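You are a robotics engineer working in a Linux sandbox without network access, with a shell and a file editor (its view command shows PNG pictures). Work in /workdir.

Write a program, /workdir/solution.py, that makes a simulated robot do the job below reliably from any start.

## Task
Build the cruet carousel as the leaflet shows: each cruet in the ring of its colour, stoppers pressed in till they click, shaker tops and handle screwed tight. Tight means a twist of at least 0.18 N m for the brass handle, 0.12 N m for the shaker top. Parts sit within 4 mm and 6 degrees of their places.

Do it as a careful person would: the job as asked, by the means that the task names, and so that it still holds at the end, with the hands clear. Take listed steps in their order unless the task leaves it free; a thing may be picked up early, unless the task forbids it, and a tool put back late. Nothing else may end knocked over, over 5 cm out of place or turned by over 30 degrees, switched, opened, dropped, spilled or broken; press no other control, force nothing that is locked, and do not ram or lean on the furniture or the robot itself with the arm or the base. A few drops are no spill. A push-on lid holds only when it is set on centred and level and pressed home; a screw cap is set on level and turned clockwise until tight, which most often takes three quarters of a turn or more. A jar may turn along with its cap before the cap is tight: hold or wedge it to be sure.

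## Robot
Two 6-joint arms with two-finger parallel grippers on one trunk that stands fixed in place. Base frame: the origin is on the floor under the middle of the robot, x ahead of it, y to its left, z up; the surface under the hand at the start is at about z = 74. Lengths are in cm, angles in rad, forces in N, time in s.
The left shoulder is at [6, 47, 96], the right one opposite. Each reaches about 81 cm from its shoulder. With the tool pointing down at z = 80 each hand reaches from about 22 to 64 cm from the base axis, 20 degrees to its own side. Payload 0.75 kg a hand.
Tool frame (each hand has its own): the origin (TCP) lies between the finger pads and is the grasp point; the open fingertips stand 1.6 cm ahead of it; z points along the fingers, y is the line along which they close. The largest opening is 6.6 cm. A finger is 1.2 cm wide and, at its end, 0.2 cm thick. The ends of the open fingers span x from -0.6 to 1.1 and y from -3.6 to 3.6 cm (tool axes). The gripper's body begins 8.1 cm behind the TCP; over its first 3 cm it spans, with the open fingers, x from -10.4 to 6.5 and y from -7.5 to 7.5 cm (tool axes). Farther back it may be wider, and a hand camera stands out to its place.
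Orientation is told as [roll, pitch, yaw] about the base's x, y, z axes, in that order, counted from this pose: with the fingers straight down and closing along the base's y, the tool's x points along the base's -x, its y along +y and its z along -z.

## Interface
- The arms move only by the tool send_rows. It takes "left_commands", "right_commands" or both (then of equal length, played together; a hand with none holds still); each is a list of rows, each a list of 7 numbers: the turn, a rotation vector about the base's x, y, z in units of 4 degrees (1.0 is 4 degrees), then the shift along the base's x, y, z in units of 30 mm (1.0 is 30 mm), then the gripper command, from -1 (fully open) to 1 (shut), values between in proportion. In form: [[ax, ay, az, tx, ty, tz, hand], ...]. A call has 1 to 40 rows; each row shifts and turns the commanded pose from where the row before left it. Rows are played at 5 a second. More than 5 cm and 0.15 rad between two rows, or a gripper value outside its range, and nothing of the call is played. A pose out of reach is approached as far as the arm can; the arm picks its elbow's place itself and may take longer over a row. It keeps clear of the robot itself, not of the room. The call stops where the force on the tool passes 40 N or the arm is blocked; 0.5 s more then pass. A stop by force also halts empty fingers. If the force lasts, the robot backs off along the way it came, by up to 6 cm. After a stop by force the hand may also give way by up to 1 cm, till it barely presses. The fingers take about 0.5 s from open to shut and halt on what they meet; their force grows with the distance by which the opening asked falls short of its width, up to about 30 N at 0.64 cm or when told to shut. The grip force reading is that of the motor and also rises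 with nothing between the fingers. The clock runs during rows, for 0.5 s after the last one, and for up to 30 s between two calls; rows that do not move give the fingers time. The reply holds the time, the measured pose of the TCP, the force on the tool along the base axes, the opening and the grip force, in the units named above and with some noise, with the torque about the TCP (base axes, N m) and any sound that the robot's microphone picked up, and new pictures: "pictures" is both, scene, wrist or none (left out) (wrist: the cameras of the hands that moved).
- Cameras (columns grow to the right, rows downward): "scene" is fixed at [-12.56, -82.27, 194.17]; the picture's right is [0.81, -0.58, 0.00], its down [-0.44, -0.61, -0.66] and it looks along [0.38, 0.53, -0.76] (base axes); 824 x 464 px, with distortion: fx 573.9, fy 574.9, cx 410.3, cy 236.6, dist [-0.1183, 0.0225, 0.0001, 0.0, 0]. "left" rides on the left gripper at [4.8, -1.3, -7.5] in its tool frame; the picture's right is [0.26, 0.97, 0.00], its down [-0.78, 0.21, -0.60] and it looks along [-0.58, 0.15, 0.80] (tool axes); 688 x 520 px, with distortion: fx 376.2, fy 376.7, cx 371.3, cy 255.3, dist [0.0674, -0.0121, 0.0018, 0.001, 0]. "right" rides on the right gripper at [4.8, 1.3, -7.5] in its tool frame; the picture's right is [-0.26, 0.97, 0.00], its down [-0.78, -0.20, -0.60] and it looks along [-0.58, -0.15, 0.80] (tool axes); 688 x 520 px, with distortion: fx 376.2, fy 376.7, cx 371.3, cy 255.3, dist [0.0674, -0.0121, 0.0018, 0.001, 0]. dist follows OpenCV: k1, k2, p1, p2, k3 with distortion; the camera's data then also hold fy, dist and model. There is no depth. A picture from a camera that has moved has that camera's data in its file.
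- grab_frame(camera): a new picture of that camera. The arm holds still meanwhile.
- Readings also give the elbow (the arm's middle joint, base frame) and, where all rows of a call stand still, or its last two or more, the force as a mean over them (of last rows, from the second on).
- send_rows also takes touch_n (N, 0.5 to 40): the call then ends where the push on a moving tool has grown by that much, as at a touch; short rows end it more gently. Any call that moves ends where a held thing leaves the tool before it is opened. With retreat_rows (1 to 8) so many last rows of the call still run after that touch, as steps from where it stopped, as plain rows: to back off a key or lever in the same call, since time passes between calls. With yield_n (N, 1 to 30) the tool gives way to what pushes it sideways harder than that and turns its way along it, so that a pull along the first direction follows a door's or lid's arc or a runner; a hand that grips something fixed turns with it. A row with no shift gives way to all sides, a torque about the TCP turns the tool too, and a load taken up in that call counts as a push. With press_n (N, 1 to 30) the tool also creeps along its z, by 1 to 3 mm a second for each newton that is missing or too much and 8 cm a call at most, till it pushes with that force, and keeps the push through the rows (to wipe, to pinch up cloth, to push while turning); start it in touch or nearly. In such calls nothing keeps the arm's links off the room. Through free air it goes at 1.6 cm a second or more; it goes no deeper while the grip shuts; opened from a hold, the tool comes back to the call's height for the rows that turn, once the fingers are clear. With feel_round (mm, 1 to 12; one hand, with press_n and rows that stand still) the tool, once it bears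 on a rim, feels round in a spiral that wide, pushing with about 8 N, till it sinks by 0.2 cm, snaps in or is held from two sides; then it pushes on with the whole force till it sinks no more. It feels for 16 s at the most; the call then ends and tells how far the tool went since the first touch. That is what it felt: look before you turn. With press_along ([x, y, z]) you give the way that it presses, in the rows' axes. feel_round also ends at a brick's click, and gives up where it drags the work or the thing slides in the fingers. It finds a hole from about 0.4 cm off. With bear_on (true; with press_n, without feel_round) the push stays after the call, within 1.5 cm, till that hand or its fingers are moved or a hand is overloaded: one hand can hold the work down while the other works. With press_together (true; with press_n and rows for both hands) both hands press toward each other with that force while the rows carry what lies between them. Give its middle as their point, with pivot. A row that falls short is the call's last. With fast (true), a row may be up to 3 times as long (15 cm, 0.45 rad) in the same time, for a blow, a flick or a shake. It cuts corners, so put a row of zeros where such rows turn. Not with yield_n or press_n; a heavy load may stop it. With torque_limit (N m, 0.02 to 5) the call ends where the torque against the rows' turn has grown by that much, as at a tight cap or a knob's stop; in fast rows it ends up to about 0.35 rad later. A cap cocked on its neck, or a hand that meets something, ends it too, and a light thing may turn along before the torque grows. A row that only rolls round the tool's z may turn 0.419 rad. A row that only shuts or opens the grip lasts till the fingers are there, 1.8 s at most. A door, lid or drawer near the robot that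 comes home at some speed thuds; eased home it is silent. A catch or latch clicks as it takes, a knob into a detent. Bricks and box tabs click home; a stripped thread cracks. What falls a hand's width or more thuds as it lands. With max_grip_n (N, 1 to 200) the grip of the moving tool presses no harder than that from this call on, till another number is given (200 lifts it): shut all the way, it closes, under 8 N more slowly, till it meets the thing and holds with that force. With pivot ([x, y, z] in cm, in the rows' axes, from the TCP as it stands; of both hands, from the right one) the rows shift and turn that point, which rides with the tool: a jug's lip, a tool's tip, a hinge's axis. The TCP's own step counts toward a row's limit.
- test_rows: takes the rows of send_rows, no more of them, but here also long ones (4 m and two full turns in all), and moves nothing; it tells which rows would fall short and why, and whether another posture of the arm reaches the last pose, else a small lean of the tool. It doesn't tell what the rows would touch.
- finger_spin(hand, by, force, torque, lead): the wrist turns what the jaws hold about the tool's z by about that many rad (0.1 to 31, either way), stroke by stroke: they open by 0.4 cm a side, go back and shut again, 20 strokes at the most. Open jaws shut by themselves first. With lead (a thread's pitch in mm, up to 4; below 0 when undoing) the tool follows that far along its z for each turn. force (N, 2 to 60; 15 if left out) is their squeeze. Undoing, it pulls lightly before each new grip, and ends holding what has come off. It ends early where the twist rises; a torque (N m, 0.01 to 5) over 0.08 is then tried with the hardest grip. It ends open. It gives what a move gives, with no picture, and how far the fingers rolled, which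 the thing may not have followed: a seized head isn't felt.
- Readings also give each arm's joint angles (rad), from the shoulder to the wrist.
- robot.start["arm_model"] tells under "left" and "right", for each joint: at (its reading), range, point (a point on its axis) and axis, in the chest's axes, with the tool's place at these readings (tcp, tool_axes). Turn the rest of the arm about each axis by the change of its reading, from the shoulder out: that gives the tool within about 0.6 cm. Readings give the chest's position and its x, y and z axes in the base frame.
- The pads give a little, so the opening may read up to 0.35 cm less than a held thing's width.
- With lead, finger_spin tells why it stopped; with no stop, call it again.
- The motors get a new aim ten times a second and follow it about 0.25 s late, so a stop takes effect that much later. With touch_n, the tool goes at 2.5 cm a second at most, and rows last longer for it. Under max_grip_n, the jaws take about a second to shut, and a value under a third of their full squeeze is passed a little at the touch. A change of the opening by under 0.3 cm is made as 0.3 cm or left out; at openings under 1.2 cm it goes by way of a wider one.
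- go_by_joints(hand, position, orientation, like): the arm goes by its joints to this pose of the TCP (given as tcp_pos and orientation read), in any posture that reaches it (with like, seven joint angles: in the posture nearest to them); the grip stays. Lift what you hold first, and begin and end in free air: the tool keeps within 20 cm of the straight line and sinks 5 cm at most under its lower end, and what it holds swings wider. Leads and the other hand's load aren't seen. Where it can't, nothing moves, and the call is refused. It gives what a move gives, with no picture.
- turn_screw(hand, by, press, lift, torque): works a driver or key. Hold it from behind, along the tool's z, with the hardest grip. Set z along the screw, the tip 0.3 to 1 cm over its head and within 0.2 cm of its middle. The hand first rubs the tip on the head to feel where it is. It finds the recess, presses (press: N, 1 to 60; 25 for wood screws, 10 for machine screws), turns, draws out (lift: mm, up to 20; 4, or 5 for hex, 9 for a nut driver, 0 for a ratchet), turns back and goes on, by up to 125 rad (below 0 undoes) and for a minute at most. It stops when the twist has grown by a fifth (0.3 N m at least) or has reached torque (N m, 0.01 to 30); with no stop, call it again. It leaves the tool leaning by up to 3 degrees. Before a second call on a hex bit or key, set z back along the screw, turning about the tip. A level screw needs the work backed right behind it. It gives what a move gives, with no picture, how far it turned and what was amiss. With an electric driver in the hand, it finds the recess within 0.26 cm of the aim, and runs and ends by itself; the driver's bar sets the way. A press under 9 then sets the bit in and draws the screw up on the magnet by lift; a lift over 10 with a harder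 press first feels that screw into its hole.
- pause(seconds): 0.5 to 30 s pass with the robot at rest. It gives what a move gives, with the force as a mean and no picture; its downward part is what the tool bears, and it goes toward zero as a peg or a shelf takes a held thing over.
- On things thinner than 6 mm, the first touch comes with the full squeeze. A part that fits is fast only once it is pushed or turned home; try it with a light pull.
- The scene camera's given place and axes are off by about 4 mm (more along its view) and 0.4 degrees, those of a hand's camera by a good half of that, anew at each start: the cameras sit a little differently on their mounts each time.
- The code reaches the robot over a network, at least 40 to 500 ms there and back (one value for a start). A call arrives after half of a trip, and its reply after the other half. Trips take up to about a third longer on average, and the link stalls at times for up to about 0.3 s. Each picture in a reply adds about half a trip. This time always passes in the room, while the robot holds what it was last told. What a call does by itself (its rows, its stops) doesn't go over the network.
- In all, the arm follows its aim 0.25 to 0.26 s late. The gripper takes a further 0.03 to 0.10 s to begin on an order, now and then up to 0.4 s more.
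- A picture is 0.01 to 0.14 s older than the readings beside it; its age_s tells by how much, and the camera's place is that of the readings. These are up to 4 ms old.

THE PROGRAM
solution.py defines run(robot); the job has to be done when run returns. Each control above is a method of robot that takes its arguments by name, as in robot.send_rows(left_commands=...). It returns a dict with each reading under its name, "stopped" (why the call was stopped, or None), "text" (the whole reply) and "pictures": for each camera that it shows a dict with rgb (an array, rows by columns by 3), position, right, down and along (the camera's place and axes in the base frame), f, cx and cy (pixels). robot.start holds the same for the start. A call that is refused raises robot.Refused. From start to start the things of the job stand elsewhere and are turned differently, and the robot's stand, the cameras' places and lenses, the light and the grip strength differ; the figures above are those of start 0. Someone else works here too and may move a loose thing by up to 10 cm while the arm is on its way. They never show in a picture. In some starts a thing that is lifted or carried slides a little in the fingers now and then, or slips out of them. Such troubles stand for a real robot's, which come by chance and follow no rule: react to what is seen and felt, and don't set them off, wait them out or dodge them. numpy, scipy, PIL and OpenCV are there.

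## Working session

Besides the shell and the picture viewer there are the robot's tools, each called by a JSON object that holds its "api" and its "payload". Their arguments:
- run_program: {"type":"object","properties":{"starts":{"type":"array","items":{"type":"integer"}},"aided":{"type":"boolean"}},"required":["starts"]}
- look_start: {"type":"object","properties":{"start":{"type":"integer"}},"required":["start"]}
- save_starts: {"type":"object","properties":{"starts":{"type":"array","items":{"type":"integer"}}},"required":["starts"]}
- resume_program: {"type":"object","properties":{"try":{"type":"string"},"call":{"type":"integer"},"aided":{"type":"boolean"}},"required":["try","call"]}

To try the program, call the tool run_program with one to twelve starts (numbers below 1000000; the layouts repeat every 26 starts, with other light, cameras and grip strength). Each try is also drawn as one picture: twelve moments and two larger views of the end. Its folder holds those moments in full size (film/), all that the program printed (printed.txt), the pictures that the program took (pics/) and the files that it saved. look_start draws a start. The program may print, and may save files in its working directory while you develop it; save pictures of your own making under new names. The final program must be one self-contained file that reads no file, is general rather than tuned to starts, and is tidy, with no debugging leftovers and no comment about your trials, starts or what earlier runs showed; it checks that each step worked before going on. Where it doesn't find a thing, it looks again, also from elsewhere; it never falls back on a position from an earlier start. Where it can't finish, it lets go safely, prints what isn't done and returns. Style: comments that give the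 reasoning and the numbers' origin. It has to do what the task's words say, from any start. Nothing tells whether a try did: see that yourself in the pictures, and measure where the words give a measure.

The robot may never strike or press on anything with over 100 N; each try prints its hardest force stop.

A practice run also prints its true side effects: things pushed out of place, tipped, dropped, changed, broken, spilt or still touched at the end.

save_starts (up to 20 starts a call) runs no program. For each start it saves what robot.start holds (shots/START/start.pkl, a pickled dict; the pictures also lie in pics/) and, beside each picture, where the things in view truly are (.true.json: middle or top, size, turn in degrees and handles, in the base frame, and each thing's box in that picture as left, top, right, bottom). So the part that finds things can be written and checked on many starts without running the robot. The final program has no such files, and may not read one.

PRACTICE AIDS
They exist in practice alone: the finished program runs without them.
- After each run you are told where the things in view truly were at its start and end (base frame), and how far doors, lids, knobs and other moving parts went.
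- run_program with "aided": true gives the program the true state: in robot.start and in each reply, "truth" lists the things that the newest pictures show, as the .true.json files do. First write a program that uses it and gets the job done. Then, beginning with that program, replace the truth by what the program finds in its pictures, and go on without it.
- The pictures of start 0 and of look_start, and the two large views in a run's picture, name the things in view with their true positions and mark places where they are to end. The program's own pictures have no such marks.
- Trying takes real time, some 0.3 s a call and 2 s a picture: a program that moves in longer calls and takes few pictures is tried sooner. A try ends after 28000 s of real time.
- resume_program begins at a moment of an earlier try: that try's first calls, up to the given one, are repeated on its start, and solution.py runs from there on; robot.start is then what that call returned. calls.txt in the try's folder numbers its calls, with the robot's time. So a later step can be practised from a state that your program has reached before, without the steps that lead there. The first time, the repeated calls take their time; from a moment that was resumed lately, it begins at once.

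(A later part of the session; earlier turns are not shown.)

```bash
cd /workdir; cat src/g_arm.py; cat src/a_kin.py
```

```text
FULL_OPENING = 6.6
WRIST_REACH = 59.2  # shoulder to wrist; the arm is straight at 60.6, and steers badly just before
ELBOW_AT_REACH = 0.62  # the elbow's angle there


class Trouble(Exception):
    """A step did not go as planned."""


class Slipped(Trouble):
    """A part has left the hand."""


def row(twist, grip):
    """A row of send_rows: turns count in 4 degrees, shifts in 3 cm."""
    return [float(x) for x in np.r_[np.degrees(twist[3:]) / 4, twist[:3] / 3, grip]]


class Link:
    """The line to the robot; keeps the newest readings and notes when a click is heard."""

    def __init__(self, robot):
        self.robot = robot
        self.reply = dict(robot.start)
        self.clicked = False

    def call(self, name, **arguments):
        try:
            answer = getattr(self.robot, name)(**arguments)
        except self.robot.Refused as refusal:
            raise Trouble("the robot refused: %s" % refusal) from refusal
        self.reply.update(answer)
        sounds = " ".join(line for line in answer["text"].splitlines() if line.startswith("heard"))
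        self.clicked |= "snap" in sounds or "click" in sounds
        return answer

    def send(self, rows_by_arm, **options):
        """Plays rows, 40 at a call, for one hand or both; returns why they were stopped, or None."""
        length = max(len(rows) for rows in rows_by_arm.values())
        for first in range(0, length, 40):
            commands = {arm.side + "_commands": (rows + arm.still(length - len(rows)))[first:first + 40]
                        for arm, rows in rows_by_arm.items()}
            answer = self.call("send_rows", **commands, **options)
            if answer["stopped"] or "out of reach" in answer["text"]:
                for arm in rows_by_arm:  # after that the command is the measured pose
                    arm.slack, arm.strain = np.zeros(6), np.zeros(6)
                break
        return self.reply["stopped"]


class Arm:
    """Moves one hand to true poses, in spite of reading errors and joint friction."""

    # A joint follows its command only once that leads by PLAY, and then pushes by STIFF (N m per rad)
    # for each further lead. Both are from comparing commands with readings.
    PLAY = np.radians([0.2, 0.65, 0.25, 0.2, 0.25, 0.3])
    STIFF = np.array([43.0, 265.0, 227.0, 10.4, 37.0, 10.4])
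    RUN = np.radians([0.7, 1.6, 0.8, 1.0, 1.0, 1.5])  # a run well beyond the play

    def __init__(self, link, side):
        self.link, self.side = link, side
        self.sign = 1.0 if side == "left" else -1.0
        self.chain = Chain(link.reply, side)
        self.eye = np.array([4.8, -1.3 * self.sign, -7.5])  # its camera, in tool axes
        self.slack = np.zeros(6)  # how far each joint's command is thought to lead it
        self.strain = np.zeros(6)  # and how much farther, since something is in the hand's way
        self.aim = None
        self.grip = -1.0
        self.held, self.hold, self.width = None, None, 0.0  # the part in the hand, its pose in tool axes, its width

    def reading(self, name):
        return self.link.reply[self.side + "_" + name]

    @property
    def opening(self):
        return float(self.reading("grip_width"))

    @property
    def bend(self):
        """1 while the wrist is bent down, as for all work from above; -1 while it is bent up."""
        return math.copysign(1.0, self.reading("joint angles")[Chain.JOINTS[4]])

    def read_pose(self):
        R = Rotation.from_euler("xyz", self.reading("orientation")).as_matrix()
        return Pose(self.reading("tcp_pos"), R @ TOOL_DOWN)

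    def joints(self):
        """Read joint angles, sharpened by the tool's pose, which is told more finely."""
        q = np.array(self.reading("joint angles"))[Chain.JOINTS]
        miss = self.chain.frames(q)[0].twist_to(self.read_pose())
        J = self.chain.jacobian(q) * np.array([1, 1, 1, 20, 20, 20])[:, None]
        return q + np.linalg.solve(J.T @ J + 0.5 * np.eye(6), J.T @ (miss * [1, 1, 1, 20, 20, 20]))

    def pose(self):
        return self.chain.correction(self.joints()) @ self.read_pose()

    def held_pose(self):
        return self.pose() @ self.hold

    def bearing(self, point):
        """The heading from the shoulder to a point."""
        return math.atan2(point[1] - self.chain.shoulder[1], point[0] - self.chain.shoulder[0])

    def distance(self, points):
        """The level distance from the shoulder."""
        return np.linalg.norm(points[..., :2] - self.chain.shoulder[:2], axis=-1)

    def reach_left(self, pose):
        """How much nearer than its limit the wrist is for this pose (cm)."""
        wrist = pose.p - pose.R[:, 2] * np.linalg.norm(self.chain.tool.p - self.chain.points[4])
        return WRIST_REACH - np.linalg.norm(wrist - self.chain.shoulder - self.chain.errors[12:15])

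    def within_reach(self, pose):
        """The pose, leant outward as far as is needed, which keeps the fingertips in place; after that, drawn in."""
        while self.reach_left(pose) < 0 and self.distance(pose.p) > 20.0:
            out = heading(self.bearing(pose.p))
            if pose.R[:, 2] @ out < 0.5:
                pose = pose.moved(np.r_[0, 0, 0, 0.015 * np.cross(out, UP)])
            else:
                pose = pose.shifted(-0.3 * out)
        return pose

    def joints_for(self, pose, bend=None):
        """The joint readings at which the hand truly has this pose, its wrist bent as now or as given; else None."""
        bend = bend or self.bend
        q = self.chain.solve(self.chain.base().inverse() @ pose, bend) if self.reach_left(pose) > -0.9 else None
        if q is None:
            return None
        q = q - self.chain.errors[:6]
        inside = (q > self.chain.limits[:, 0] + 0.04) & (q < self.chain.limits[:, 1] - 0.04)
        return q if inside.all() and bend * q[4] > 0.12 else None

    def turns_through(self, poses):
        """Whether the hand can go through these poses without a joint meeting its limit."""
        path = [self.joints_for(pose) for pose in poses[::4] + poses[-1:]]
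        return all(q is not None for q in path) and np.abs(np.diff(path, axis=0)).max() < 1.5

    def must_reach(self, pose, bend=None):
        q = self.joints_for(pose, bend)
        if q is None:
            raise Trouble("the %s hand can't reach %s" % (self.side, np.round(pose.p, 1)))
        return q

    def way(self, start, goal, pace):
        """Joint angles a row apart from start to goal, with gentle ends and at most pace cm a row.

        The wrist's joints turn evenly, so they never pass a limit. The fingertips go straight but
        for a bend round the shoulder, so the way is in reach if both its ends are. Where the elbow
        would come near to straight, and might flip over, the wrist makes up for it.
        """
        a, b = self.chain.true_pose(start).p, self.chain.true_pose(goal).p
        centre, swing = self.chain.shoulder * [1, 1, 0], wrap(self.bearing(b) - self.bearing(a))
        rows = max(np.linalg.norm(b - a) / pace, np.linalg.norm(goal - start) / 0.13)
        ramp = min(2, int(rows / 2))
        steps = np.r_[np.arange(1, ramp + 1) / (ramp + 1), np.ones(max(1, math.ceil(rows - ramp)))]
        steps = np.r_[steps, steps[:ramp][::-1]]
        path, straightest = [], min(start[2], goal[2], ELBOW_AT_REACH) - 0.01
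        for share in np.cumsum(steps) / steps.sum():
            unswung = (1 - share) * (a - centre) + share * turn(-UP * swing) @ (b - centre)
            point = centre + turn(UP * swing * share) @ unswung
            q = start + (goal - start) * share
            for _ in range(3):
                free = [0, 1, 2] if q[2] > straightest else [0, 1, 4]
                J = self.chain.jacobian(q)[:3, free]
                q[free] += np.linalg.solve(J.T @ J + 10.0 * np.eye(3), J.T @ (point - self.chain.true_pose(q).p))
                q[2] = max(q[2], straightest)
            path.append(q)
        return path

    def path_through(self, goals, pace):
        """The way through several joint postures; it halts a row at each, as the arm would cut the corner."""
        path = [self.joints()]
        for goal in goals:
            path += self.way(path[-1], goal, pace) + [goal]
        return path[1:-1]

    def still(self, count):
        return [row(np.zeros(6), self.grip)] * count

    def rows_for(self, path):
        """Rows that take the joints along path, each joint's command leading it by its play."""
        q = self.joints()
        command = self.chain.frames(q + self.slack + self.strain)[0]
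        rows, self.strain, self.aim = [], np.zeros(6), path[-1]
        for aim in path:
            # A joint that has hardly anything to do is left in its friction.
            urge = np.clip(np.abs(aim - q) / np.radians(0.12) - 0.25, 0, 1)
            self.slack = self.slack + urge * (np.sign(aim - q) * self.PLAY - self.slack)
            q, target = aim, self.chain.frames(aim + self.slack)[0]
            twist = command.twist_to(target)
            pieces = math.ceil(max(np.linalg.norm(twist[:3]) / 4.9, np.linalg.norm(twist[3:]) / 0.147, 1e-9))
            rows += [row(twist / pieces, self.grip)] * pieces
            command = target
        return rows

    def play(self, rows, **options):
        """Sends rows and makes sure that what the hand held is still in it."""
        stopped = self.link.send({self: rows}, **options)
        if self.held and stopped:
            self.link.send({self: self.still(2)})  # gives empty fingers the time to shut
        if self.held and self.has_lost():
            raise Slipped("the %s slipped out of the hand" % self.held.kind)
        return stopped

    def has_lost(self):
        return self.opening < self.width - 0.7

    def move(self, *goals, pace=4.0):
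        """A move through free air."""
        stopped = self.play(self.rows_for(self.path_through([self.must_reach(goal) for goal in goals], pace)))
        if stopped or np.linalg.norm(self.pose().p - goals[-1].p) > 3.0:  # friction accounts for half of that
            raise Trouble(stopped or "the %s hand fell short of its goal" % self.side)

    def bend_over(self, goal):
        """Goes to a pose with the wrist bent the other way: by joints, as rows can't steer through its dead point."""
        bend = -self.bend
        q = self.must_reach(goal, bend)
        pose = self.chain.frames(q)[0]
        angles = Rotation.from_matrix(pose.R @ TOOL_DOWN).as_euler("xyz")
        answer = self.link.call("go_by_joints", hand=self.side, position=pose.p.tolist(), orientation=angles.tolist(),
                                like=np.insert(q, 2, 0.0).tolist())
        self.slack, self.strain = np.zeros(6), np.zeros(6)
        if answer["stopped"] or self.bend != bend:
            raise Trouble(answer["stopped"] or "the %s wrist did not bend over" % self.side)

    def approach(self, goal, pace):
        """Comes to goal from 1.5 cm above, on a last run in which every joint slides one way.

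        Joints that have no part in coming down still go by more than their play, so that they all
        stop the same distance behind their commands each time.
        """
        q = self.must_reach(goal)
        down = np.linalg.lstsq(self.chain.jacobian(q), np.r_[-1.5 * UP, 0, 0, 0], rcond=1e-4)[0]
        run = np.where(np.abs(down) > 0.0015, np.sign(down), 1.0) * np.maximum(np.abs(down), self.RUN)
        path = self.path_through([q - run], pace)
        stopped = self.play(self.rows_for(path + [q - run * share for share in (1.0, 0.65, 0.3, 0.0)]))
        if stopped:
            raise Trouble(stopped)

    def line_up(self, goal, tolerance):
        """Approaches goal again and again, till friction leaves the held part or the fingertips close enough to it."""
        point = self.hold.p if self.held else UP * TIP_Z
        for count in range(2, 9):
            self.approach(goal, pace=1.5)
            if np.linalg.norm((self.pose().apply(point) - goal.apply(point))[:2]) < tolerance:
                break
            # Chance and a steady error both play in: aim off by a shrinking share of each miss.
            self.strain = (1 - 1 / count) * (self.aim - self.joints())

    def push(self, goal, pace=0.5, **options):
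        """Moves to a goal that something may keep the hand from."""
        stopped = self.play(self.rows_for(self.way(self.joints(), self.must_reach(goal), pace)), **options)
        if not stopped:
            self.strain = self.aim - self.joints()
        return stopped

    def lower(self, goal, pace, **options):
        """Like push, but from free air: there only friction has kept the hand off its aim, so that is made up for."""
        self.strain = np.zeros(6)
        return self.push(goal, pace, **options)

    def bear(self, poses, force, **options):
        """Goes through poses, a row each, while pushing on what is there with force (N, base axes).

        Simply aiming deeper would make the soft arm skid outward by half as much. Instead each
        joint's command leads by its own share of the load, so the push is straight.
        """
        path = [q + self.chain.jacobian(q)[:3].T @ force / 100 / self.STIFF for q in map(self.must_reach, poses)]
        before = self.joints() + self.strain
        ramp = [before + (path[0] - before) * share for share in (0.33, 0.67)]
        stopped = self.play(self.rows_for(ramp + path) + self.still(2), **options)
        if not stopped:
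            self.strain = self.aim - self.joints()
        return stopped

    def relax(self):
        """Takes the command back to where the hand is, so that it does not jump on letting go."""
        q = self.joints()
        twist = self.chain.frames(q + self.slack + self.strain)[0].twist_to(self.chain.frames(q)[0])
        twist[3:5] = 0.0  # a miss in tilt is mostly the command's own drift, which this would double
        self.slack, self.strain = np.zeros(6), np.zeros(6)
        self.link.send({self: [row(twist / 3, self.grip)] * 3})

    def ask_opening(self, width):
        """Sets the opening that the next rows ask for."""
        self.grip = float(np.clip(1 - 2 * width / FULL_OPENING, -1, 1))

    def set_opening(self, width):
        self.ask_opening(width)
        self.link.send({self: self.still(1)})

    def shut(self, force):
        self.grip = 1.0
        self.link.send({self: self.still(1)}, max_grip_n=force)
        self.width = self.opening

    def facing(self, target, distance, yaw, lean):
        """The pose at which the camera sees target from that distance, between the fingertips."""
        R = attitude(yaw, lean)
        return Pose(target - R @ (self.eye + distance * unit(np.array([0.0, 0.0, 2.5]) - self.eye)), R)

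    def holding_at(self, point, R, axis=UP):
        """The pose nearest to the axes R at which the held part is at point, along axis."""
        own = R @ self.hold.R[:, 2]
        tip = np.cross(own, axis)
        R = turn(unit(tip) * math.atan2(np.linalg.norm(tip), own @ axis)) @ R
        return Pose(point - R @ self.hold.p, R)

    def look(self):
        picture = self.link.call("grab_frame", camera=self.side)["pictures"][self.side]
        return View(picture, self.chain, self.joints(), self.read_pose(), self.opening)
import collections
import contextlib
import itertools
import math

import cv2
import numpy as np
from scipy import sparse
from scipy.optimize import linear_sum_assignment
from scipy.spatial import ConvexHull, cKDTree
from scipy.spatial.transform import Rotation

X_AXIS, Y_AXIS, UP = np.eye(3)
TOOL_DOWN = np.diag([-1.0, 1.0, -1.0])  # tool axes at roll = pitch = yaw = 0


def turn(vector):
    """Rotation matrix of a rotation vector."""
    return cv2.Rodrigues(np.asarray(vector, float))[0]


def turn_of(matrix):
    """Rotation vector of a rotation matrix."""
    return Rotation.from_matrix(matrix).as_rotvec()


def skew(v):
    """Cross-product matrices of an array of vectors."""
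    m = np.zeros(v.shape[:-1] + (3, 3))
    m[..., 0, 1], m[..., 0, 2], m[..., 1, 2] = -v[..., 2], v[..., 1], -v[..., 0]
    return m - np.swapaxes(m, -1, -2)


def unit(v):
    return v / np.maximum(np.linalg.norm(v, axis=-1, keepdims=True), 1e-9)


def wrap(angle):
    return (angle + math.pi) % (2 * math.pi) - math.pi


def heading(angle):
    return np.array([math.cos(angle), math.sin(angle), 0.0])


def attitude(yaw, lean=0.0):
    """Tool axes with the fingers leaning from the vertical towards the heading yaw.

    The line along which the fingers close stays level, so an upright part is gripped square.
    """
    return turn(UP * yaw) @ turn([0.0, -lean, 0.0]) @ TOOL_DOWN


class Pose:
    """A place p (cm) and axes R (columns)."""

    def __init__(self, p, R=None):
        self.p = np.array(p, float)
        self.R = np.eye(3) if R is None else np.array(R, float)

    def __matmul__(self, other):
        return Pose(self.p + self.R @ other.p, self.R @ other.R)

    def inverse(self):
        return Pose(-self.R.T @ self.p, self.R.T)

    def apply(self, points):
        return np.asarray(points) @ self.R.T + self.p

    def local(self, points):
        return (np.asarray(points) - self.p) @ self.R

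    def shifted(self, by):
        return Pose(self.p + by, self.R)

    def moved(self, twist):
        """Shifted by twist[:3] and turned about its own origin by twist[3:] (base axes)."""
        return Pose(self.p + twist[:3], turn(twist[3:]) @ self.R)

    def twist_to(self, other):
        return np.r_[other.p - self.p, turn_of(other.R @ self.R.T)]

    def tilt(self):
        return math.acos(min(1.0, self.R[2, 2]))

    def yaw(self):
        return math.atan2(self.R[1, 0], self.R[0, 0])


class Chain:
    """One arm's geometry, and the errors of its readings once they are calibrated.

    The errors are a constant offset in each joint, a small shift and turn of the hand camera on
    its mount, and a small shift and tilt of the arm's base.
    """

    JOINTS = [0, 1, 3, 4, 5, 6]  # the third of the seven readings is a fixed dummy
    # Their spread before calibration (cm, rad), from the robot's description: "2 to 6 degrees" at the
    # wrist, "some millimetres" in place, and 0.2 cm and 0.2 degrees for the camera, more along its view.
    SPREAD = np.r_[[0.015] * 3, [0.05] * 3, 0.17, 0.17, 0.33, [0.003] * 3, [0.5] * 3, [0.006] * 2]

    def __init__(self, start, side):
        model = start["arm_model"][side]
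        chest = Pose(start["chest position"])
        self.axes = unit(np.array(model["axis"], float)[self.JOINTS])
        self.points = chest.apply(np.array(model["point"], float)[self.JOINTS])
        self.tool = Pose(chest.apply(model["tcp"]), Rotation.from_matrix(np.array(model["tool_axes"]).T).as_matrix())
        self.limits = np.array(model["range"])[self.JOINTS]
        # Refer everything to the posture with all joints at zero: the arm straight up.
        self.tool, self.axes, self.points = self.frames(-np.array(model["at"])[self.JOINTS])
        self.shoulder = self.points[1]
        self.errors = np.zeros(len(self.SPREAD))
        self.white = np.full(3, 255.0)  # what its camera reads for a white surface

    def frames(self, q):
        """The tool's pose and each joint's axis and point at the joint angles q."""
        at = Pose(np.zeros(3))
        axes, points = [], []
        for axis, point, angle in zip(self.axes, self.points, q):
            axes.append(at.R @ axis)
            points.append(at.apply(point))
            R = turn(axis * angle)
            at = at @ Pose(point - R @ point, R)
        return at @ self.tool, np.array(axes), np.array(points)

    def jacobian(self, q, point=None):
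        tool, axes, points = self.frames(q)
        return np.r_[np.cross(axes, (tool.p if point is None else point) - points).T, axes.T]

    def solve(self, pose, bend):
        """Joint angles for a tool pose, elbow up, with the wrist bent down (1) or up (-1); None if out of reach."""
        upper, fore = self.points[2] - self.shoulder, self.points[4] - self.points[2]
        a, b = np.linalg.norm(upper), np.linalg.norm(fore)
        w = pose.p - pose.R[:, 2] * np.linalg.norm(self.tool.p - self.points[4]) - self.shoulder
        d = np.linalg.norm(w)
        if not 12.0 < d < a + b:
            return None
        crank = math.atan2(upper[0], upper[2])
        elbow = math.acos((d * d - a * a - b * b) / (2 * a * b))
        swing = math.atan2(w[1], w[0])
        lift = math.atan2(math.hypot(w[0], w[1]), w[2]) - math.atan2(b * math.sin(elbow), a + b * math.cos(elbow))
        M = (turn(UP * swing) @ turn([0.0, lift + elbow, 0.0])).T @ pose.R
        q = np.array([swing, lift - crank, elbow + crank, math.atan2(bend * M[1, 2], bend * M[0, 2]),
                      bend * math.acos(np.clip(M[2, 2], -1, 1)), math.atan2(bend * M[2, 1], -bend * M[2, 0])])
        q *= np.round(self.axes.sum(axis=1))  # the left arm counts some joints the other way
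        for _ in range(2):  # the model's axes are not exactly square: polish
            q = q + np.linalg.lstsq(self.jacobian(q), self.frames(q)[0].twist_to(pose), rcond=1e-4)[0]
        return q

    def base(self):
        """The rigid motion that takes the arm from where it should stand to where it does."""
        R = turn([*self.errors[15:17], 0.0])
        return Pose(self.errors[12:15] + self.shoulder - R @ self.shoulder, R)

    def true_pose(self, q):
        return self.base() @ self.frames(q + self.errors[:6])[0]

    def correction(self, q):
        """The rigid motion that takes the hand from where it is read to where it is."""
        return self.true_pose(q) @ self.frames(q)[0].inverse()
```

```bash
cd /workdir; cat src/m_turn.py
```

```text
STEP = 0.07  # rad between the poses of a turning hand; two of them fit into a row


class Stroke:
    """One grip's worth of turning: the hand's opening and pose at its start, and how far round centre it can go."""

    def __init__(self, merit=-math.inf, arm=None, thing=None, opening=None, start=None, centre=None, angle=0.0):
        self.merit, self.arm, self.thing, self.opening = merit, arm, thing, opening
        self.start, self.centre, self.angle = start, centre, angle

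    def poses(self):
        angles = np.linspace(0, self.angle, round(abs(self.angle) / STEP) + 1)
        return [swung(self.start, self.centre, angle) for angle in angles]


# A thread runs free, grows stiff over its last 30 degrees or so, and then stops dead.
#   pitch: cm a turn.
#   free: the angle (rad) that surely runs free, a little less than the thread's length gives.
#   twist: what the task asks for (N m).
#   push: N, downward. It keeps a shaker from spinning along in its ring while the thread runs free.
#   higher: the pads creep down under that push, so they start this much higher (cm).
#   stride: the steps between two readings of the twist, until it grows stiff.
Thread = collections.namedtuple("Thread", "pitch free twist push higher stride")
THREADS = {"handle": Thread(0.14, 26.0, 0.18, 2.0, 0.0, 6),
           "top": Thread(0.35, 8.4, 0.12, 7.0, 0.45, 3)}


class Wrench:
    """Turns a gripped part clockwise and feels when it is tight."""

    FRICTION = 0.035  # what the wrist reads while a thread runs free (N m); a reading scatters by as much
    PROOF = 0.3  # it is tight once a run of readings lies this much, in all, above the twist asked for

    def __init__(self, thread, seat):
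        self.thread, self.seat = thread, seat
        self.free, self.surplus = thread.free, 0.0

    def runs_free(self):
        return self.seat.turned < self.free

    def felt(self, arm):
        """The twist about the upright, from the last joint alone: the others' friction is far larger."""
        axis = arm.read_pose().R[:, 2]
        return float(np.dot(arm.reading("ft_torque"), axis) / axis[2]) - self.FRICTION

    def descent(self, steps):
        return self.thread.pitch * STEP * steps / (2 * math.pi)

    def note(self, steps):
        self.seat.turned += STEP * steps
        self.seat.proud = max(0.0, self.seat.proud - self.descent(steps))

    def turn(self, arm, poses):
        """One stroke through these poses. Tightening gets a stroke of its own, for the sake of a fresh grip."""
        height = arm.pose().p[2]
        poses = [Pose([*pose.p[:2], height - self.descent(k)], pose.R) for k, pose in enumerate(poses)]
        if self.runs_free():
            self.run_down(arm, poses)
        else:
            self.tighten(arm, poses)

    def run_down(self, arm, poses):
        steps = min(len(poses) - 1, math.ceil((self.free - self.seat.turned) / STEP))
        if arm.bear(poses[steps % 2:steps + 1:2], -UP * self.thread.push, torque_limit=0.4):
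            steps = int(np.argmin([np.linalg.norm(pose.R - arm.pose().R) for pose in poses]))
            self.free = 0.0  # the rest has to go by feel
        self.note(steps)

    def tighten(self, arm, poses):
        """Turns on by feel, till the part is tight, the poses are used up or the grip has given way."""
        done, steps = 0, 1
        # Fingers that lose their hold on the knurl's flats close a little.
        while steps and self.seat.loose and arm.opening > arm.width - 0.15:
            if arm.bear(poses[done + steps:done:-2][::-1], -UP * self.thread.push):
                return
            self.note(steps)
            twist = self.felt(arm)
            if done:  # the first step only takes up the play
                self.surplus = max(0.0, self.surplus + twist - self.thread.twist)
            self.seat.loose = self.surplus < self.PROOF
            done += steps
            steps = min(1 if twist > 0.06 or self.surplus else self.thread.stride, len(poses) - 1 - done)


class Turner(Hands):
    """Work on parts that are mounted: dragging, turning, screwing and pressing."""

    def hover_over(self, arm, thing, poses, opening):
        """Takes a hand to above the first of its poses at a mounted part; returns how far a new look shifts that."""
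        before = thing.pose.p
        self.bench.watch(arm, thing.middle(), poses[::8] + poses[-1:])
        arm.ask_opening(opening)
        self.bench.travel(arm, self.over(arm, poses[0]))
        views = self.bench.views(arm)
        # A hand that holds a shaker hides much of the carousel, and may have drawn the shaker aside.
        if not self.bench.holder:
            self.see_carousel(views)
        seat = self.carousel.seats.get(thing)
        if seat and seat.loose:
            if not (self.carousel.measure(views, thing, seat) and (self.bench.holder or seat.holds(thing))):
                self.carousel.arrange()  # the hand may hide it; if it has gone, the fingers will tell
            thing.pose.p[2] = seat.place(seat.proud)[2]  # the turns made tell this better than the pictures
        return thing.pose.p - before

    def drag(self, place):
        """Slides the bare foot over the table by its spindle."""
        foot = self.carousel.foot
        plan = self.bench.plan(foot, frames_at(place), 6.0)
        if not plan.sound():
            raise Trouble("the foot is out of reach")
        arm, start, end = plan.arm, plan.take @ plan.grip, plan.put @ plan.grip
        shift = self.hover_over(arm, foot, [start, end], plan.opening)
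        self.close_on(arm, "foot", start.shifted(shift), 30)
        hold = arm.pose().inverse() @ foot.pose
        way = [arm.chain.true_pose(q) for q in arm.way(arm.joints(), arm.must_reach(end), 0.7)]
        arm.bear(way, 7.0 * unit(end.p - start.p))  # the foot's friction, by how far the soft arm trails without this
        foot.pose.p = (arm.pose() @ hold).p
        self.carousel.arrange()
        self.let_go(arm)

    def spin_stroke(self, angle, things, spare=0.8):
        """The best grip on one of these things for spinning the rotor by as much of angle as can be."""
        bench, centre, best = self.bench, self.carousel.foot.pose.p, Stroke()
        angles = np.linspace(0, angle, round(abs(angle) / 0.1) + 1)
        for thing in things:
            posts, own, opening = bench.posts(thing), thing.posts(), open_for(thing.kind, spare)
            for lean, arm in itertools.product((0.0, 0.15, 0.3, 0.45, 0.6), bench.arms):
                grip = grip_pose(thing.kind, lean)
                for start in [frame @ grip for frame in frames_at(thing.pose.p)]:
                    poses = list(itertools.takewhile(lambda pose: arm.reach_left(pose.shifted(UP * 4.0)) > 0.3,
                                                     (swung(start, centre, a) for a in angles)))
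                    merit = abs(angles[len(poses) - 1]) - 1.5 * lean if poses else -math.inf
                    if merit > best.merit + 0.01 and arm.turns_through(poses):
                        clear = hand_gap(start, [opening], posts, own)
                        merit += min(0.0, 3.0 * (clear - 0.7))
                        if merit > best.merit and clear > 0.4:
                            best = Stroke(merit, arm, thing, opening, start, centre, angles[len(poses) - 1])
        return best

    def carry(self, stroke, push):
        """Grips a part that spins with the rotor and takes it through a stroke, bearing down on it by push (N)."""
        arm, thing = stroke.arm, stroke.thing
        shift = self.hover_over(arm, thing, stroke.poses(), stroke.opening)
        # A little higher than for lifting: fingertips that bear on the cage would brake it.
        stroke.start, stroke.centre = stroke.start.shifted(shift + UP * 0.1), self.carousel.foot.pose.p
        self.close_on(arm, thing.kind, stroke.start, 30)
        stroke.start.p[2] = arm.pose().p[2]  # a hand that has come down too far must not lift the part
        arm.bear(stroke.poses(), -UP * push)
        self.carousel.arrange(stroke.angle)
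        self.let_go(arm)
        self.see_carousel(self.bench.views(arm))

    def spin(self, angle, slack):
        """Spins the rotor by an angle, give or take slack: by its hub, or by a cruet on it."""
        carousel = self.carousel
        goal = carousel.spin() + angle
        grips = [part for part in carousel.seats if part is carousel.rotor or part.kind in CRUETS]
        for _ in range(5):
            angle = wrap(goal - carousel.spin())
            stroke = self.spin_stroke(angle, grips) if abs(angle) > slack else Stroke()
            if abs(stroke.angle) < 0.2:
                return
            # The hand strays by up to a centimetre on the way round; a push keeps a cruet down in its ring.
            self.carry(stroke, 6.0 if stroke.thing.kind in CRUETS else 0.0)

    def settle(self, cruet):
        """Rights a cruet that leans in its ring: the flat pads set it straight, and a push takes it down."""
        stroke = self.spin_stroke(0.0, [cruet], 1.3)
        if stroke.arm is None:
            raise Trouble("there is no room to right the %s" % cruet.kind)
        self.carry(stroke, 10.0)
        self.carousel.seats[cruet].loose = False

    def screw_stroke(self, thing):
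        """The longest clockwise stroke with the least lean."""
        bench, best = self.bench, Stroke()
        posts, own, opening = bench.posts(thing), thing.posts(), GRIPS[thing.kind][0] + RELEASE
        arms = [arm for arm in bench.arms if arm is not bench.holder]
        for lean, arm in itertools.product((0.0, 0.1, 0.2, 0.3, 0.45, 0.6), arms):
            # It is gripped on the wrist's own axis, which then does nearly all the turning.
            grip = grip_pose(thing.kind, lean, 0.05).shifted(UP * THREADS[thing.kind].higher)
            yaws = arm.bearing(thing.pose.p) - np.arange(-26, 27) * 0.1
            poses = [Pose(thing.pose.p, turn(UP * yaw)) @ grip for yaw in yaws]
            # Over a long turn the wrist drifts by a centimetre, and the elbow must not come straight.
            free = [arm.reach_left(pose.shifted(UP * 2.0)) > 0.9 and arm.joints_for(pose) is not None
                    and hand_gap(pose, [opening], posts, own) > 0.4 for pose in poses]
            for ok, run in itertools.groupby(zip(free, poses), lambda pair: pair[0]):
                run = [pose for _, pose in run]
                angle = 0.1 * (len(run) - 1)
                merit = min(angle, 3.0) + 0.02 * angle - 3.0 * lean + 0.02 * min(arm.reach_left(run[0]), 5.0)
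                if ok and angle > 0.45 and merit > best.merit:
                    best = Stroke(merit, arm, thing, opening, run[0], thing.pose.p, -angle)
        return best

    def side_hold(self, top):
        """The best way for a level hand to hold the shaker under a top that the other reaches: (merit, arm, pose)."""
        bench, shaker, best = self.bench, self.carousel.seats[top].host, (-math.inf, None, None)
        # The fingers lie midway between the ring and the top, their tips 1.1 cm past the shaker's axis.
        R = attitude(0.0, LEVEL)
        grip = Pose(UP * 2.7 - R @ [PAD_X, 0.0, TIP_Z - 1.1], R)
        posts, opening = bench.posts(shaker, top), open_for(shaker.kind, 1.0)
        for arm, frame in itertools.product(bench.arms, frames_at(shaker.pose.p)):
            pose = frame @ grip
            q = arm.joints_for(pose, -1.0)
            if q is not None:
                clear = min(hand_gap(pose.shifted(UP * up), [opening], posts) for up in (0.0, 3.0))
                # Along a radius, the rotor gives way to whichever finger touches first.
                inward = pose.R[:, 2] @ unit((self.carousel.foot.pose.p - shaker.pose.p) * [1, 1, 0])
                # Beyond 56 cm the other hand has to lean, which shortens its strokes.
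                far = max(0.0, bench.other(arm).distance(shaker.pose.p) - 56.0)
                merit = inward + 5.0 * min(clear - 0.4, 0.0) - 0.1 * abs(q[3]) - 0.15 * far
                best = max(best, (merit, arm, pose), key=lambda b: b[0])
        return best

    def present(self, top):
        """Spins the rotor to where one hand can best turn a top, and the other hold its shaker."""
        def merit(angle):
            with self.carousel.spun(angle):
                return self.side_hold(top)[0] - 0.25 * (angle != 0) - 0.02 * abs(angle)

        self.spin(max(np.arange(-12, 12) * math.pi / 12, key=merit), 0.22)

    def hold_shaker(self, top):
        """A shaker would spin in its ring before its top is tight, so one hand holds it from the side."""
        bench, seat = self.bench, self.carousel.seats[top]
        self.present(top)
        merit, arm, pose = self.side_hold(top)
        if merit < -1.0:
            raise Trouble("there is no room to hold the %s shaker" % seat.host.kind)
        bench.park(bench.other(arm))
        arm.ask_opening(open_for(seat.host.kind, 1.0))
        bench.park(arm, -1.0)
        bench.observer = None
        bench.travel(arm, self.over(arm, pose))
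        self.close_on(arm, seat.host.kind, pose, 200)
        arm.relax()
        bench.holder = arm

    def withdraw(self, arm):
        """Takes the level hand away. The other, which works over it, has to leave first."""
        self.bench.park(self.bench.other(arm))
        self.bench.holder = None
        self.let_go(arm)
        self.bench.park(arm)

    def screw(self, thing):
        """Turns a part down its thread, stroke by stroke, till it is tight."""
        bench, seat = self.bench, self.carousel.seats[thing]
        wrench = Wrench(THREADS[thing.kind], seat)
        limit, strokes = seat.turned + 2.5 * wrench.free, 0

        def needs_hold():
            return thing.kind == "top" and not (wrench.runs_free() or bench.holder)

        if thing.kind == "top" and wrench.runs_free():
            self.present(thing)
        while seat.loose:
            strokes += 1
            if seat.turned > limit or strokes > 25:
                raise Trouble("the %s does not get tight" % thing.kind)
            if needs_hold():
                self.hold_shaker(thing)
            stroke = self.screw_stroke(thing)
            if stroke.arm is None:
                raise Trouble("there is no room to turn the %s" % thing.kind)
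            poses = stroke.poses()
            shift = self.hover_over(stroke.arm, thing, poses, stroke.opening)
            poses = [pose.shifted(shift) for pose in poses]
            self.close_on(stroke.arm, thing.kind, poses[0], 200)
            wrench.turn(stroke.arm, poses)
            self.let_go(stroke.arm)
            if needs_hold():  # the rotor drifts by up to a centimetre in a stroke, which the holder has to know
                self.see_carousel(bench.views(stroke.arm))
        seat.proud = 0.0
        if bench.holder:
            self.withdraw(bench.holder)

    def press(self, thing):
        """Presses a stopper in with the tips of the shut fingers, harder and harder till it clicks."""
        bench, link, best = self.bench, self.bench.link, (-math.inf, None, None)
        for lean, arm in itertools.product((0.0, 0.15, 0.3, 0.45, 0.6), bench.arms):
            R = attitude(0.0, lean)  # a leaning tip bears on its corner
            grip = Pose(UP * thing.height - R @ [PAD_X + min(3.0 * lean, 0.6), 0.0, TIP_Z], R)
            merit, frame = best_stance(arm, frames_at(thing.pose.p), grip, [0.0], bench.posts(thing), None, 3.0)
            if merit - lean > best[0]:
                best = (merit - lean, arm, frame @ grip)
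        _, arm, goal = best
        if arm and not link.clicked:  # it may have clicked as it was set in
            goal = goal.shifted(self.hover_over(arm, thing, [goal], 4.0))
            arm.shut(30)
            arm.line_up(goal.shifted(UP * 0.4), 0.15)
            for force in (10.0, 15.0, 20.0, 25.0):
                if link.clicked or arm.bear([goal], -UP * force):
                    break
            arm.relax()
            bench.rise(arm)
        if not link.clicked:
            raise Trouble("the stopper has not clicked")
        seat = self.carousel.seats[thing]
        link.clicked, seat.loose, seat.proud = False, False, 0.0
```

```bash
cd /workdir; cat src/z_run.py src/k_carousel.py
```

```text
# The leaflet's order, after the foot; within a group any order will do.
ORDER = (("cage",), ("ball",), ("platter",), ("collar",), ("handle",), CRUETS, ("lid",), ("stopper",), ("top",))
PATIENCE = 10  # tries without progress, after which the job is given up
# A picture that shows nothing usable can also upset the numerics; that is met like any other trouble.
SETBACKS = (Trouble, ArithmeticError, LookupError, ValueError, cv2.error)


class Job(Turner):
    """The leaflet's steps. What is done next follows from what is seen to be done, so trouble only sets it back."""

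    def __init__(self, robot):
        super().__init__(robot)
        self.foot_placed = False
        self.checked = True

    def unmounted(self, kind):
        return [thing for thing in self.bench.things if thing.kind == kind and thing not in self.carousel.seats]

    def missing(self, kinds):
        """A kind for each part of these kinds that is neither mounted nor known to lie somewhere."""
        return [kind for kind in kinds for _ in range(self.carousel.lacks(kind) - len(self.unmounted(kind)))]

    def due(self):
        """The kinds of the parts that may be mounted next."""
        groups = ([kind for kind in kinds if self.carousel.lacks(kind)] for kinds in ORDER)
        return next(filter(None, groups), [])

    def find_parts(self):
        self.scout.take_stock()
        self.carousel.foot, = self.unmounted("foot")
        self.scout.find(self.missing(COUNTS))

    def place_foot(self):
        """Draws the foot to where both arms can work on it, clear of the trays and of what lies about."""
        bench, foot = self.bench, self.carousel.foot
        # The table ends 3.6 cm before the trays, and the arms' plate needs some distance.
        front = max(33.0, min(tray.border(1.0)[0][:, 0].min() for tray in bench.trays) + 5.5)
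        places = np.array([(x, y, TABLE) for x in np.arange(front, 64.0, 0.5) for y in np.arange(-20.0, 20.0, 0.5)])
        ways = foot.pose.p + np.linspace(0.3, 1.0, 4)[:, None, None] * (places - foot.pose.p)
        rooms = [tray.outside(ways) - 0.3 for tray in bench.trays]
        rooms += [thing.away(ways) - thing.radius - 1.0 for thing in bench.things if thing is not foot]
        room = np.min(rooms, axis=(0, 1)) - foot.radius

        def cost(points):
            left, right = (arm.distance(points) for arm in bench.arms)
            # The right arm has most to do; and whichever is nearer should reach the handle without a lean.
            return np.maximum(left, right + 1.0) + 0.3 * np.maximum(np.minimum(left, right), 54.0)

        costs = cost(places) + 0.1 * foot.away(places) + 5.0 * np.maximum(1.5 - room, 0.0)
        if costs.min() < cost(foot.pose.p) - 2.0:
            self.drag(places[costs.argmin()])
            self.checked = False
        self.foot_placed = True

    def best_plan(self, thing, seat):
        return self.bench.plan(thing, frames_at(seat.place(max(seat.lowest, 0.0))), seat.catches[0] + 2.5)

    def fit_one(self):
        """Mounts whichever of the parts that are due is easiest just now, or sets one up for that."""
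        carousel, kinds = self.carousel, self.due()
        if self.missing(kinds):  # what else is missing may lie in the way
            self.scout.find(self.missing(COUNTS))
        centre = carousel.foot.pose.p
        things = sorted((thing for kind in kinds for thing in self.unmounted(kind)), key=lambda t: -t.away(centre))
        if not things:
            raise Trouble("a %s can't be found" % kinds[0])
        things = [thing for thing in things if thing.away(centre) < 10.0] or things  # it may block a seat
        nearest = {thing.kind: thing for thing in things if thing.upright()}
        if not nearest:
            return self.set_up(things[-1])
        options = [(self.best_plan(thing, seat), thing, seat)
                   for kind, thing in nearest.items() for seat in carousel.open_seats(kind)]
        plan, thing, seat = max(options, key=lambda option: option[0].merit)
        if carousel.foot.away(seat.place()) > 1.0:
            # Spin the rotor first where that makes the work a good deal easier.
            arm = plan.arm or min(self.bench.arms, key=lambda a: a.distance(thing.middle()))
            angle = carousel.spin_to_face(seat.place(), arm)
            with carousel.spun(angle):
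                gain = self.best_plan(thing, seat).merit - max(plan.merit, -10.0)
            if gain > 0.35:
                self.spin(angle, 0.5)
                plan = self.best_plan(thing, seat)
        if not plan.sound():
            return self.set_up(thing)
        self.mount(thing, seat, plan)
        self.checked = self.due() != ["platter"]  # a last look at the balls before it covers them

    def fasten(self):
        thing = next(thing for thing, seat in self.carousel.seats.items() if seat.loose)
        if thing.kind == "stopper":
            return self.press(thing)
        if thing.kind in CRUETS:
            self.settle(thing)
        else:
            self.screw(thing)
        self.checked = False

    def shows(self, views):
        """Whether the views show the carousel. A platter that has gone missing may have slid down the spindle."""
        for seat in self.carousel.open_seats("platter") if "platter" in self.missing(self.due()) else ():
            platter = Thing("platter", Pose(seat.place()))
            if self.carousel.takes(views, platter, seat):
                self.bench.things.append(platter)
        return self.carousel.see(views)

    def overview(self):
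        """Pictures of the carousel from three sides. If it has been moved, it is searched for."""
        carousel, scout = self.carousel, self.scout
        views = scout.views_around(carousel.foot.pose.p, [(0, 0)] * 3, 30.0)
        if self.shows(views):
            return views
        disc, before = carousel.rotor or carousel.foot, carousel.foot.pose
        for chart in scout.searches(before.p):
            free = scout.free(chart, 5.0, *carousel.parts())
            for trial in candidates(chart, disc.kind, Pose(UP * disc.pose.p[2]), free, 1):
                carousel.foot.pose = Pose(trial.pose.p, before.R)
                carousel.arrange()
                views = scout.views_around(trial.pose.p, [(0, 0)] * 3, 30.0)
                if self.shows(views):
                    self.foot_placed = bool(carousel.seats)
                    return views
        carousel.foot.pose = before
        carousel.arrange()
        raise Trouble("the carousel can't be found")

    def review(self):
        """Looks the carousel over, and brings the notes on what is mounted up to date."""
        carousel, views = self.carousel, self.overview()
        if carousel.rotor and carousel.rotor.kind == "platter" and not carousel.rings:
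            carousel.read_rings(views)
        self.look_in_seats(views)  # first of all, as what lies there hides a part of its host
        hosts = [seat.host for seat in carousel.seats.values()]
        for thing in list(carousel.seats):
            trapped = thing in hosts or (thing.kind == "collar" and not carousel.lacks("handle"))
            if not (trapped or thing is carousel.rotor):
                self.check(views, thing)
        self.look_in_seats(views)

    def check(self, views, thing):
        """Measures a mounted part, and notes what has to be done over."""
        seats = self.carousel.seats
        seat = seats[thing]
        seat.shows = self.carousel.measure(views, thing, seat)
        fast = seat.turned > math.pi or (thing.kind == "stopper" and not seat.loose)
        if not (fast or (seat.shows and seat.holds(thing))):
            del seats[thing]
            self.scout.miss(thing)
        elif seat.shows and seat.host.kind in CRUETS and seat.leans(thing):
            seats[seat.host].loose = True
        elif seat.shows and seat.turned and not (seat.loose or seat.doubted):
            # 3.7 mm is more than the pictures err by; but a thread that has twice been felt to be tight is so.
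            seat.loose = seat.doubted = thing.pose.p[2] > seat.place()[2] + 0.37

    def look_in_seats(self, views):
        """A part that has gone missing may lie in its seat, or askew on it."""
        carousel = self.carousel
        for kind in set(self.missing(self.due())):
            for seat in carousel.open_seats(kind):
                thing = Thing(kind, Pose(seat.place()))
                if not self.missing([kind]):
                    break
                if carousel.measure(views, thing, seat) and self.scout.looks_right(thing, views):
                    self.bench.things.append(thing)
                    if seat.holds(thing):
                        carousel.add(thing, seat)
        carousel.arrange()

    def free_hand(self, arm):
        """Sets down what a hand holds, or notes what it has lost, and lifts it clear."""
        if arm.held and arm.has_lost():
            arm.held.pose = arm.held_pose()
            self.scout.miss(arm.held)
            arm.held = None
        if arm.held:
            self.put_back(arm)
        elif arm.bend < 0:
            self.withdraw(arm)
        else:
            self.let_go(arm)

    def upper_first(self):
        """The arms in the order in which they can leave the work."""
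        return sorted(self.bench.arms, key=lambda arm: -arm.bend)

    def steps_left(self):
        """What is still to be done, in order, as (words, action)."""
        carousel = self.carousel
        steps = [("find the parts", self.find_parts)] * (carousel.foot is None)
        steps += [("place the foot", self.place_foot)] * (not self.foot_placed)
        steps += [("fasten the " + thing.kind, self.fasten) for thing, seat in carousel.seats.items() if seat.loose]
        for kind in itertools.chain(*ORDER):
            steps += [("mount a " + kind, self.fit_one)] * carousel.lacks(kind)
        return steps

    def advance(self):
        """After trouble, or work that may have shifted something, it looks the carousel over; else it does a step."""
        if self.checked:
            return self.steps_left()[0][1]()
        for arm in self.upper_first():
            self.free_hand(arm)
        if self.carousel.foot:
            self.review()
        self.checked = True

    def work(self):
        fewest, idle = math.inf, 0
        while (self.steps_left() or not self.checked) and idle < 2 * PATIENCE:
            try:
                self.advance()
            except SETBACKS as trouble:
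                print("Looking again, since %s." % trouble)
                self.checked = False
            left = len(self.steps_left())
            fewest, idle = min(fewest, left), 0 if left < fewest else idle + 1

    def clear_hand(self, arm):
        """Leaves a hand empty and away from the work, whatever has happened."""
        try:
            self.free_hand(arm)
        except SETBACKS:  # then its load is lowered right here, till it rests on something
            pose = arm.pose()
            arm.push(pose.shifted(UP * (TRAY + TIP_Z - pose.p[2])), touch_n=12)
            self.let_go(arm)
        self.bench.park(arm)


def run(robot):
    job = Job(robot)
    job.work()
    for arm in job.upper_first():
        try:
            job.clear_hand(arm)
        except SETBACKS as trouble:
            print("The %s hand stays where it is, since %s." % (arm.side, trouble))
    left = [words for words, _ in job.steps_left()] + ["check the result"] * (not job.checked)
    left += ["make sure of the " + thing.kind for thing, seat in job.carousel.seats.items() if not seat.shows]
    print("Not done: %s." % "; ".join(left) if left else "The carousel is built.")


# Per kind (cm): the height of its seat over its host's underside, the heights over the seat at which
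# it can catch on the way down, how high it stays when merely set on, and how well it has to be lined up.
FITS = {
    "cage": (1.55, (7.6, 5.3), 0.0, 0.14),
    "ball": (0.0, (1.0,), 0.0, 0.2),
    "platter": (3.55, (5.6, 3.3), 0.0, 0.14),
    "collar": (6.88, (2.27,), 0.0, 0.09),
    "handle": (7.68, (1.47,), 0.74, 0.09),
    **dict.fromkeys(CRUETS, (1.03, (0.77,), 0.0, 0.14)),
    "lid": (4.12, (0.68,), 0.0, 0.09),
    "stopper": (6.72, (0.9,), 0.1, 0.09),
    "top": (4.66, (1.34,), 0.51, 0.09),
}
SEEN = 0.25  # the share of its edges that a part shows at least in a single close view
HOSTS = {"lid": ("chilli",), "stopper": ("soy", "vinegar"), "top": ("salt", "pepper")}


class Seat:
    """The place of one part on its host."""

    def __init__(self, kind, host, offset):
        height, self.catches, self.proud, self.tolerance = FITS[kind]
        self.host, self.offset = host, offset + UP * height
        # It is pushed a little onto its rest; a ball is dropped, as the fingers reach below its middle.
        self.lowest = 0.4 if kind == "ball" else self.proud - 0.25
        # From above, heights err by up to 4 mm; a cruet that has caught on its ring stands 8 mm high.
        self.highest = self.proud + (0.5 if kind in CRUETS else 0.3)
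        self.loose = self.proud > 0  # it has yet to be screwed down, pressed in or righted
        self.turned = 0.0
        self.shows, self.doubted = True, False  # whether its part showed at the last review; was ever seen too high

    def place(self, above=0.0):
        return self.host.pose.apply(self.offset) + UP * above

    def holds(self, thing):
        """Whether a thing sits in it: by the task's 4 mm and 6 degrees, but for a thread not yet screwed down."""
        x, y, z = thing.pose.p - self.place()
        return math.hypot(x, y) < 0.4 and -0.3 < z < self.highest and thing.pose.tilt() < 0.1

    def leans(self, thing):
        """Whether a thing is both off to the side and aslant, as it is on a host that leans by 5 degrees or more."""
        return np.linalg.norm((thing.pose.p - self.place())[:2]) > 0.4 and thing.pose.tilt() > 0.07


class Carousel:
    """The foot and the parts on it. They are taken to spin as one with the rotor: the cage, later the platter."""

    def __init__(self, bench):
        self.bench, self.foot = bench, None
        self.seats = {}
        self.covered = {}  # the same for the parts that the platter hides
        self.rotor = None
        self.rings = None  # the cruet that belongs in each of the platter's rings

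    def parts(self):
        return [self.foot, *self.seats]

    def lacks(self, kind):
        """How many parts of a kind are still to be mounted."""
        return COUNTS[kind] - sum(part.kind == kind for part in (*self.covered, *self.seats))

    def open_seats(self, kind):
        if kind == "ball":
            spots = [(self.rotor, offset) for _, offset in self.rotor.pieces[1:]]
        elif kind in CRUETS:
            spots = [(self.rotor, self.rotor.pieces[1 + self.rings.index(kind)][1])]
        else:
            spots = [(part, np.zeros(3)) for part in self.parts() if part.kind in HOSTS.get(kind, ("foot",))]
        taken = [seat.place() for part, seat in self.seats.items() if part.kind == kind]
        seats = [Seat(kind, *spot) for spot in spots]
        return [seat for seat in seats if all(np.linalg.norm(seat.place() - place) > 1.0 for place in taken)]

    def add(self, thing, seat):
        if thing.kind in DECKS:
            self.covered, self.seats, self.rotor = self.seats, {}, thing
            self.bench.things = [other for other in self.bench.things if other not in self.covered]
            self.foot.pose = Pose(self.foot.pose.p, thing.pose.R)
        self.seats[thing] = seat
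        self.arrange()

    def remove(self, thing):
        del self.seats[thing]
        if thing is self.rotor:
            self.covered, self.seats, self.rotor = {}, self.covered, next(iter(self.covered), None)
            self.bench.things += self.seats

    def takes(self, views, thing, seat):
        """Counts a part as mounted if the views show the carousel with the part in its seat."""
        before = self.foot.pose
        self.add(thing, seat)
        if not (self.see(views) and self.measure(views, thing, seat) and seat.holds(thing)):
            self.remove(thing)
            self.foot.pose = before
        self.arrange()
        return thing in self.seats

    def spin(self):
        return self.foot.pose.yaw()

    def arrange(self, spin=0.0):
        """Stands the foot level on the table, spun on by an angle, and puts each part at its seat."""
        x, y, _ = self.foot.pose.p
        R = turn(UP * (self.spin() + spin))
        self.foot.pose = Pose([x, y, TABLE], R)
        for thing, seat in self.seats.items():
            thing.pose = Pose(seat.place(seat.proud), R)

    @contextlib.contextmanager
    def spun(self, angle):
        """Imagines it spun on by an angle."""
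        self.arrange(angle)
        yield
        self.arrange(-angle)

    def find_spin(self, views, reach):
        """Spins it by up to reach to where it matches best; in sectors, as outlines change with the spin."""
        trials, fine = [], np.outer(np.arange(-13, 14) * 0.008, [0, 0, 0, 0, 0, 1])
        for sector in np.arange(-round(reach / 0.2), round(reach / 0.2) + 1) * 0.2:
            with self.spun(sector):
                twist, score = best_twist(self.parts(), fine, views, self.bench.things)
            trials.append((score - 0.03 * abs(sector), sector + twist[5]))
        self.arrange(max(trials)[1])

    def see(self, views):
        """Finds its place, close to where it was, and its spin; tells whether it shows there."""
        before = self.foot.pose
        for reach in (0.0, 2.5):
            if self.match(views, reach) > SEEN:
                return True
            self.foot.pose = before
            self.arrange()
            for view in views:
                view.update()
        return False

    def match(self, views, reach):
        """Fits it to the views, after a search within reach; returns the share of its edges that show."""
        self.arrange()
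        parts, things = self.parts(), self.bench.things
        if reach:  # by the discs' rims alone, which look the same at any spin
            rims = [Thing(part.kind, part.pose, rims_only=True) for part in parts if part.kind in DECKS]
            shift = best_twist(rims, shift_grid(X_AXIS, Y_AXIS, reach, 0.1), views, things)[0]
            self.foot.pose = self.foot.pose.moved(shift)
        if self.rotor:
            self.find_spin(views, math.pi / (len(self.rotor.pieces) - 1))
        # Play in the wrist puts each view off by up to 6 mm of its own.
        self.arrange()
        shifts = [best_twist(parts, shift_grid(X_AXIS, Y_AXIS, 0.72, 0.08), [view], things)[0][:3] for view in views]
        for view, shift in zip(views, shifts):
            view.shift(shifts[0] - shift)
        self.foot.pose = self.foot.pose.shifted(shifts[0])
        self.find_spin(views, 0.0)
        if self.rings:
            self.count_rings(views)
        shares = fit([(parts, (0.2, 0.2, 0.05, 0.01, 0.01, 0.02))], views, things, (4, 3, 2), True)
        return shares[self.rotor or self.foot]

    def measure(self, views, thing, seat):
        """Finds a part that should be at its seat, by itself; tells whether it shows there."""
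        things = self.bench.things
        thing.pose = Pose(seat.place(seat.proud), turn(UP * thing.pose.yaw()))
        if thing.kind == "ball":
            return fit([([thing], (0.1, 0.1, 0, 0, 0, 0))], views, things, (5, 3, 2, 2), True)[thing] > SEEN
        if thing.kind in DECKS:
            find_spin(thing, views)
        start, rises = thing.pose, np.arange(-0.1, seat.catches[-1] + 0.3, 0.04) - seat.proud
        scan([thing], np.outer(rises, [0, 0, 1, 0, 0, 0]), views, things)
        share = fit([([thing], (0.15, 0.15, 0.15, 0.03, 0.03, 0.03))], views, things, (5, 3, 2, 2), True)[thing]
        if share < SURE and thing.kind not in DECKS:  # it may sit askew; but a wide search finds more by chance
            found, thing.pose = thing.pose, start
            askew = self.find_askew(views, thing, rises[::3]) - 0.13
            share, thing.pose = max((share, found), (askew, thing.pose), key=lambda trial: trial[0])
        # The rims of an empty seat can pass for those of its part, so they must not show themselves.
        return share > max(SEEN, showing_through(thing, seat.host, views, things) + 0.12)

    def find_askew(self, views, thing, rises):
        """Searches for a part up to 1 cm and 25 degrees off where it is thought to be; returns the share that shows."""
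        things, level, trials = self.bench.things, thing.pose, []
        shifts = np.concatenate([shift_grid(X_AXIS, Y_AXIS, 1.0, 0.1) + np.r_[UP * rise, 0, 0, 0] for rise in rises])
        for tip in [np.zeros(3)] + [0.09 * math.sqrt(k) * heading(2.4 * k) for k in range(1, 20)]:
            thing.pose = level.moved(np.r_[-np.cross(tip, UP * thing.height / 2), tip])
            scan([thing], shifts, views, things)
            share = fit([([thing], (0.1, 0.1, 0.1, 0.06, 0.06, 0))], views, things, (5, 3, 2, 2))[thing]
            trials.append((share, thing.pose))
            if share > SURE + 0.1:
                break
        share, thing.pose = max(trials, key=lambda trial: trial[0])
        return share

    def ring_gaps(self, views, kinds):
        """For each ring, how unlike each of these cruets its colour is; zeros for one that does not show."""
        colours = [self.rotor.colours(views, self.bench.things, piece) for piece in range(1, 6)]
        return np.array([[colour_gap(own, kind) if len(own) > 8 else 0.0 for kind in kinds] for own in colours])

    def read_rings(self, views):
        """Gives each ring the cruet of its colour."""
        gaps = self.ring_gaps(views, CRUETS)
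        rings, cruets = linear_sum_assignment(gaps)
        if not (gaps.any(axis=1) & (gaps[rings, cruets] < 0.8)).all():
            raise Trouble("the rings' colours are unclear")
        self.rings = [CRUETS[k] for k in cruets]

    def count_rings(self, views):
        """Edges tell the spin only up to a fifth of a turn; the rings' colours tell the rest."""
        gaps = self.ring_gaps(views, self.rings)
        costs = [np.trace(np.roll(gaps, -fifths, axis=0)) for fifths in range(5)]
        if min(costs) < costs[0] - 0.8:
            self.arrange(np.argmin(costs) * 2 * math.pi / 5)

    def spin_to_face(self, point, arm):
        """The spin that brings a point on the rotor nearest to an arm."""
        x, y, _ = point - self.foot.pose.p
        return wrap(arm.bearing(self.foot.pose.p) + math.pi - math.atan2(y, x))
```

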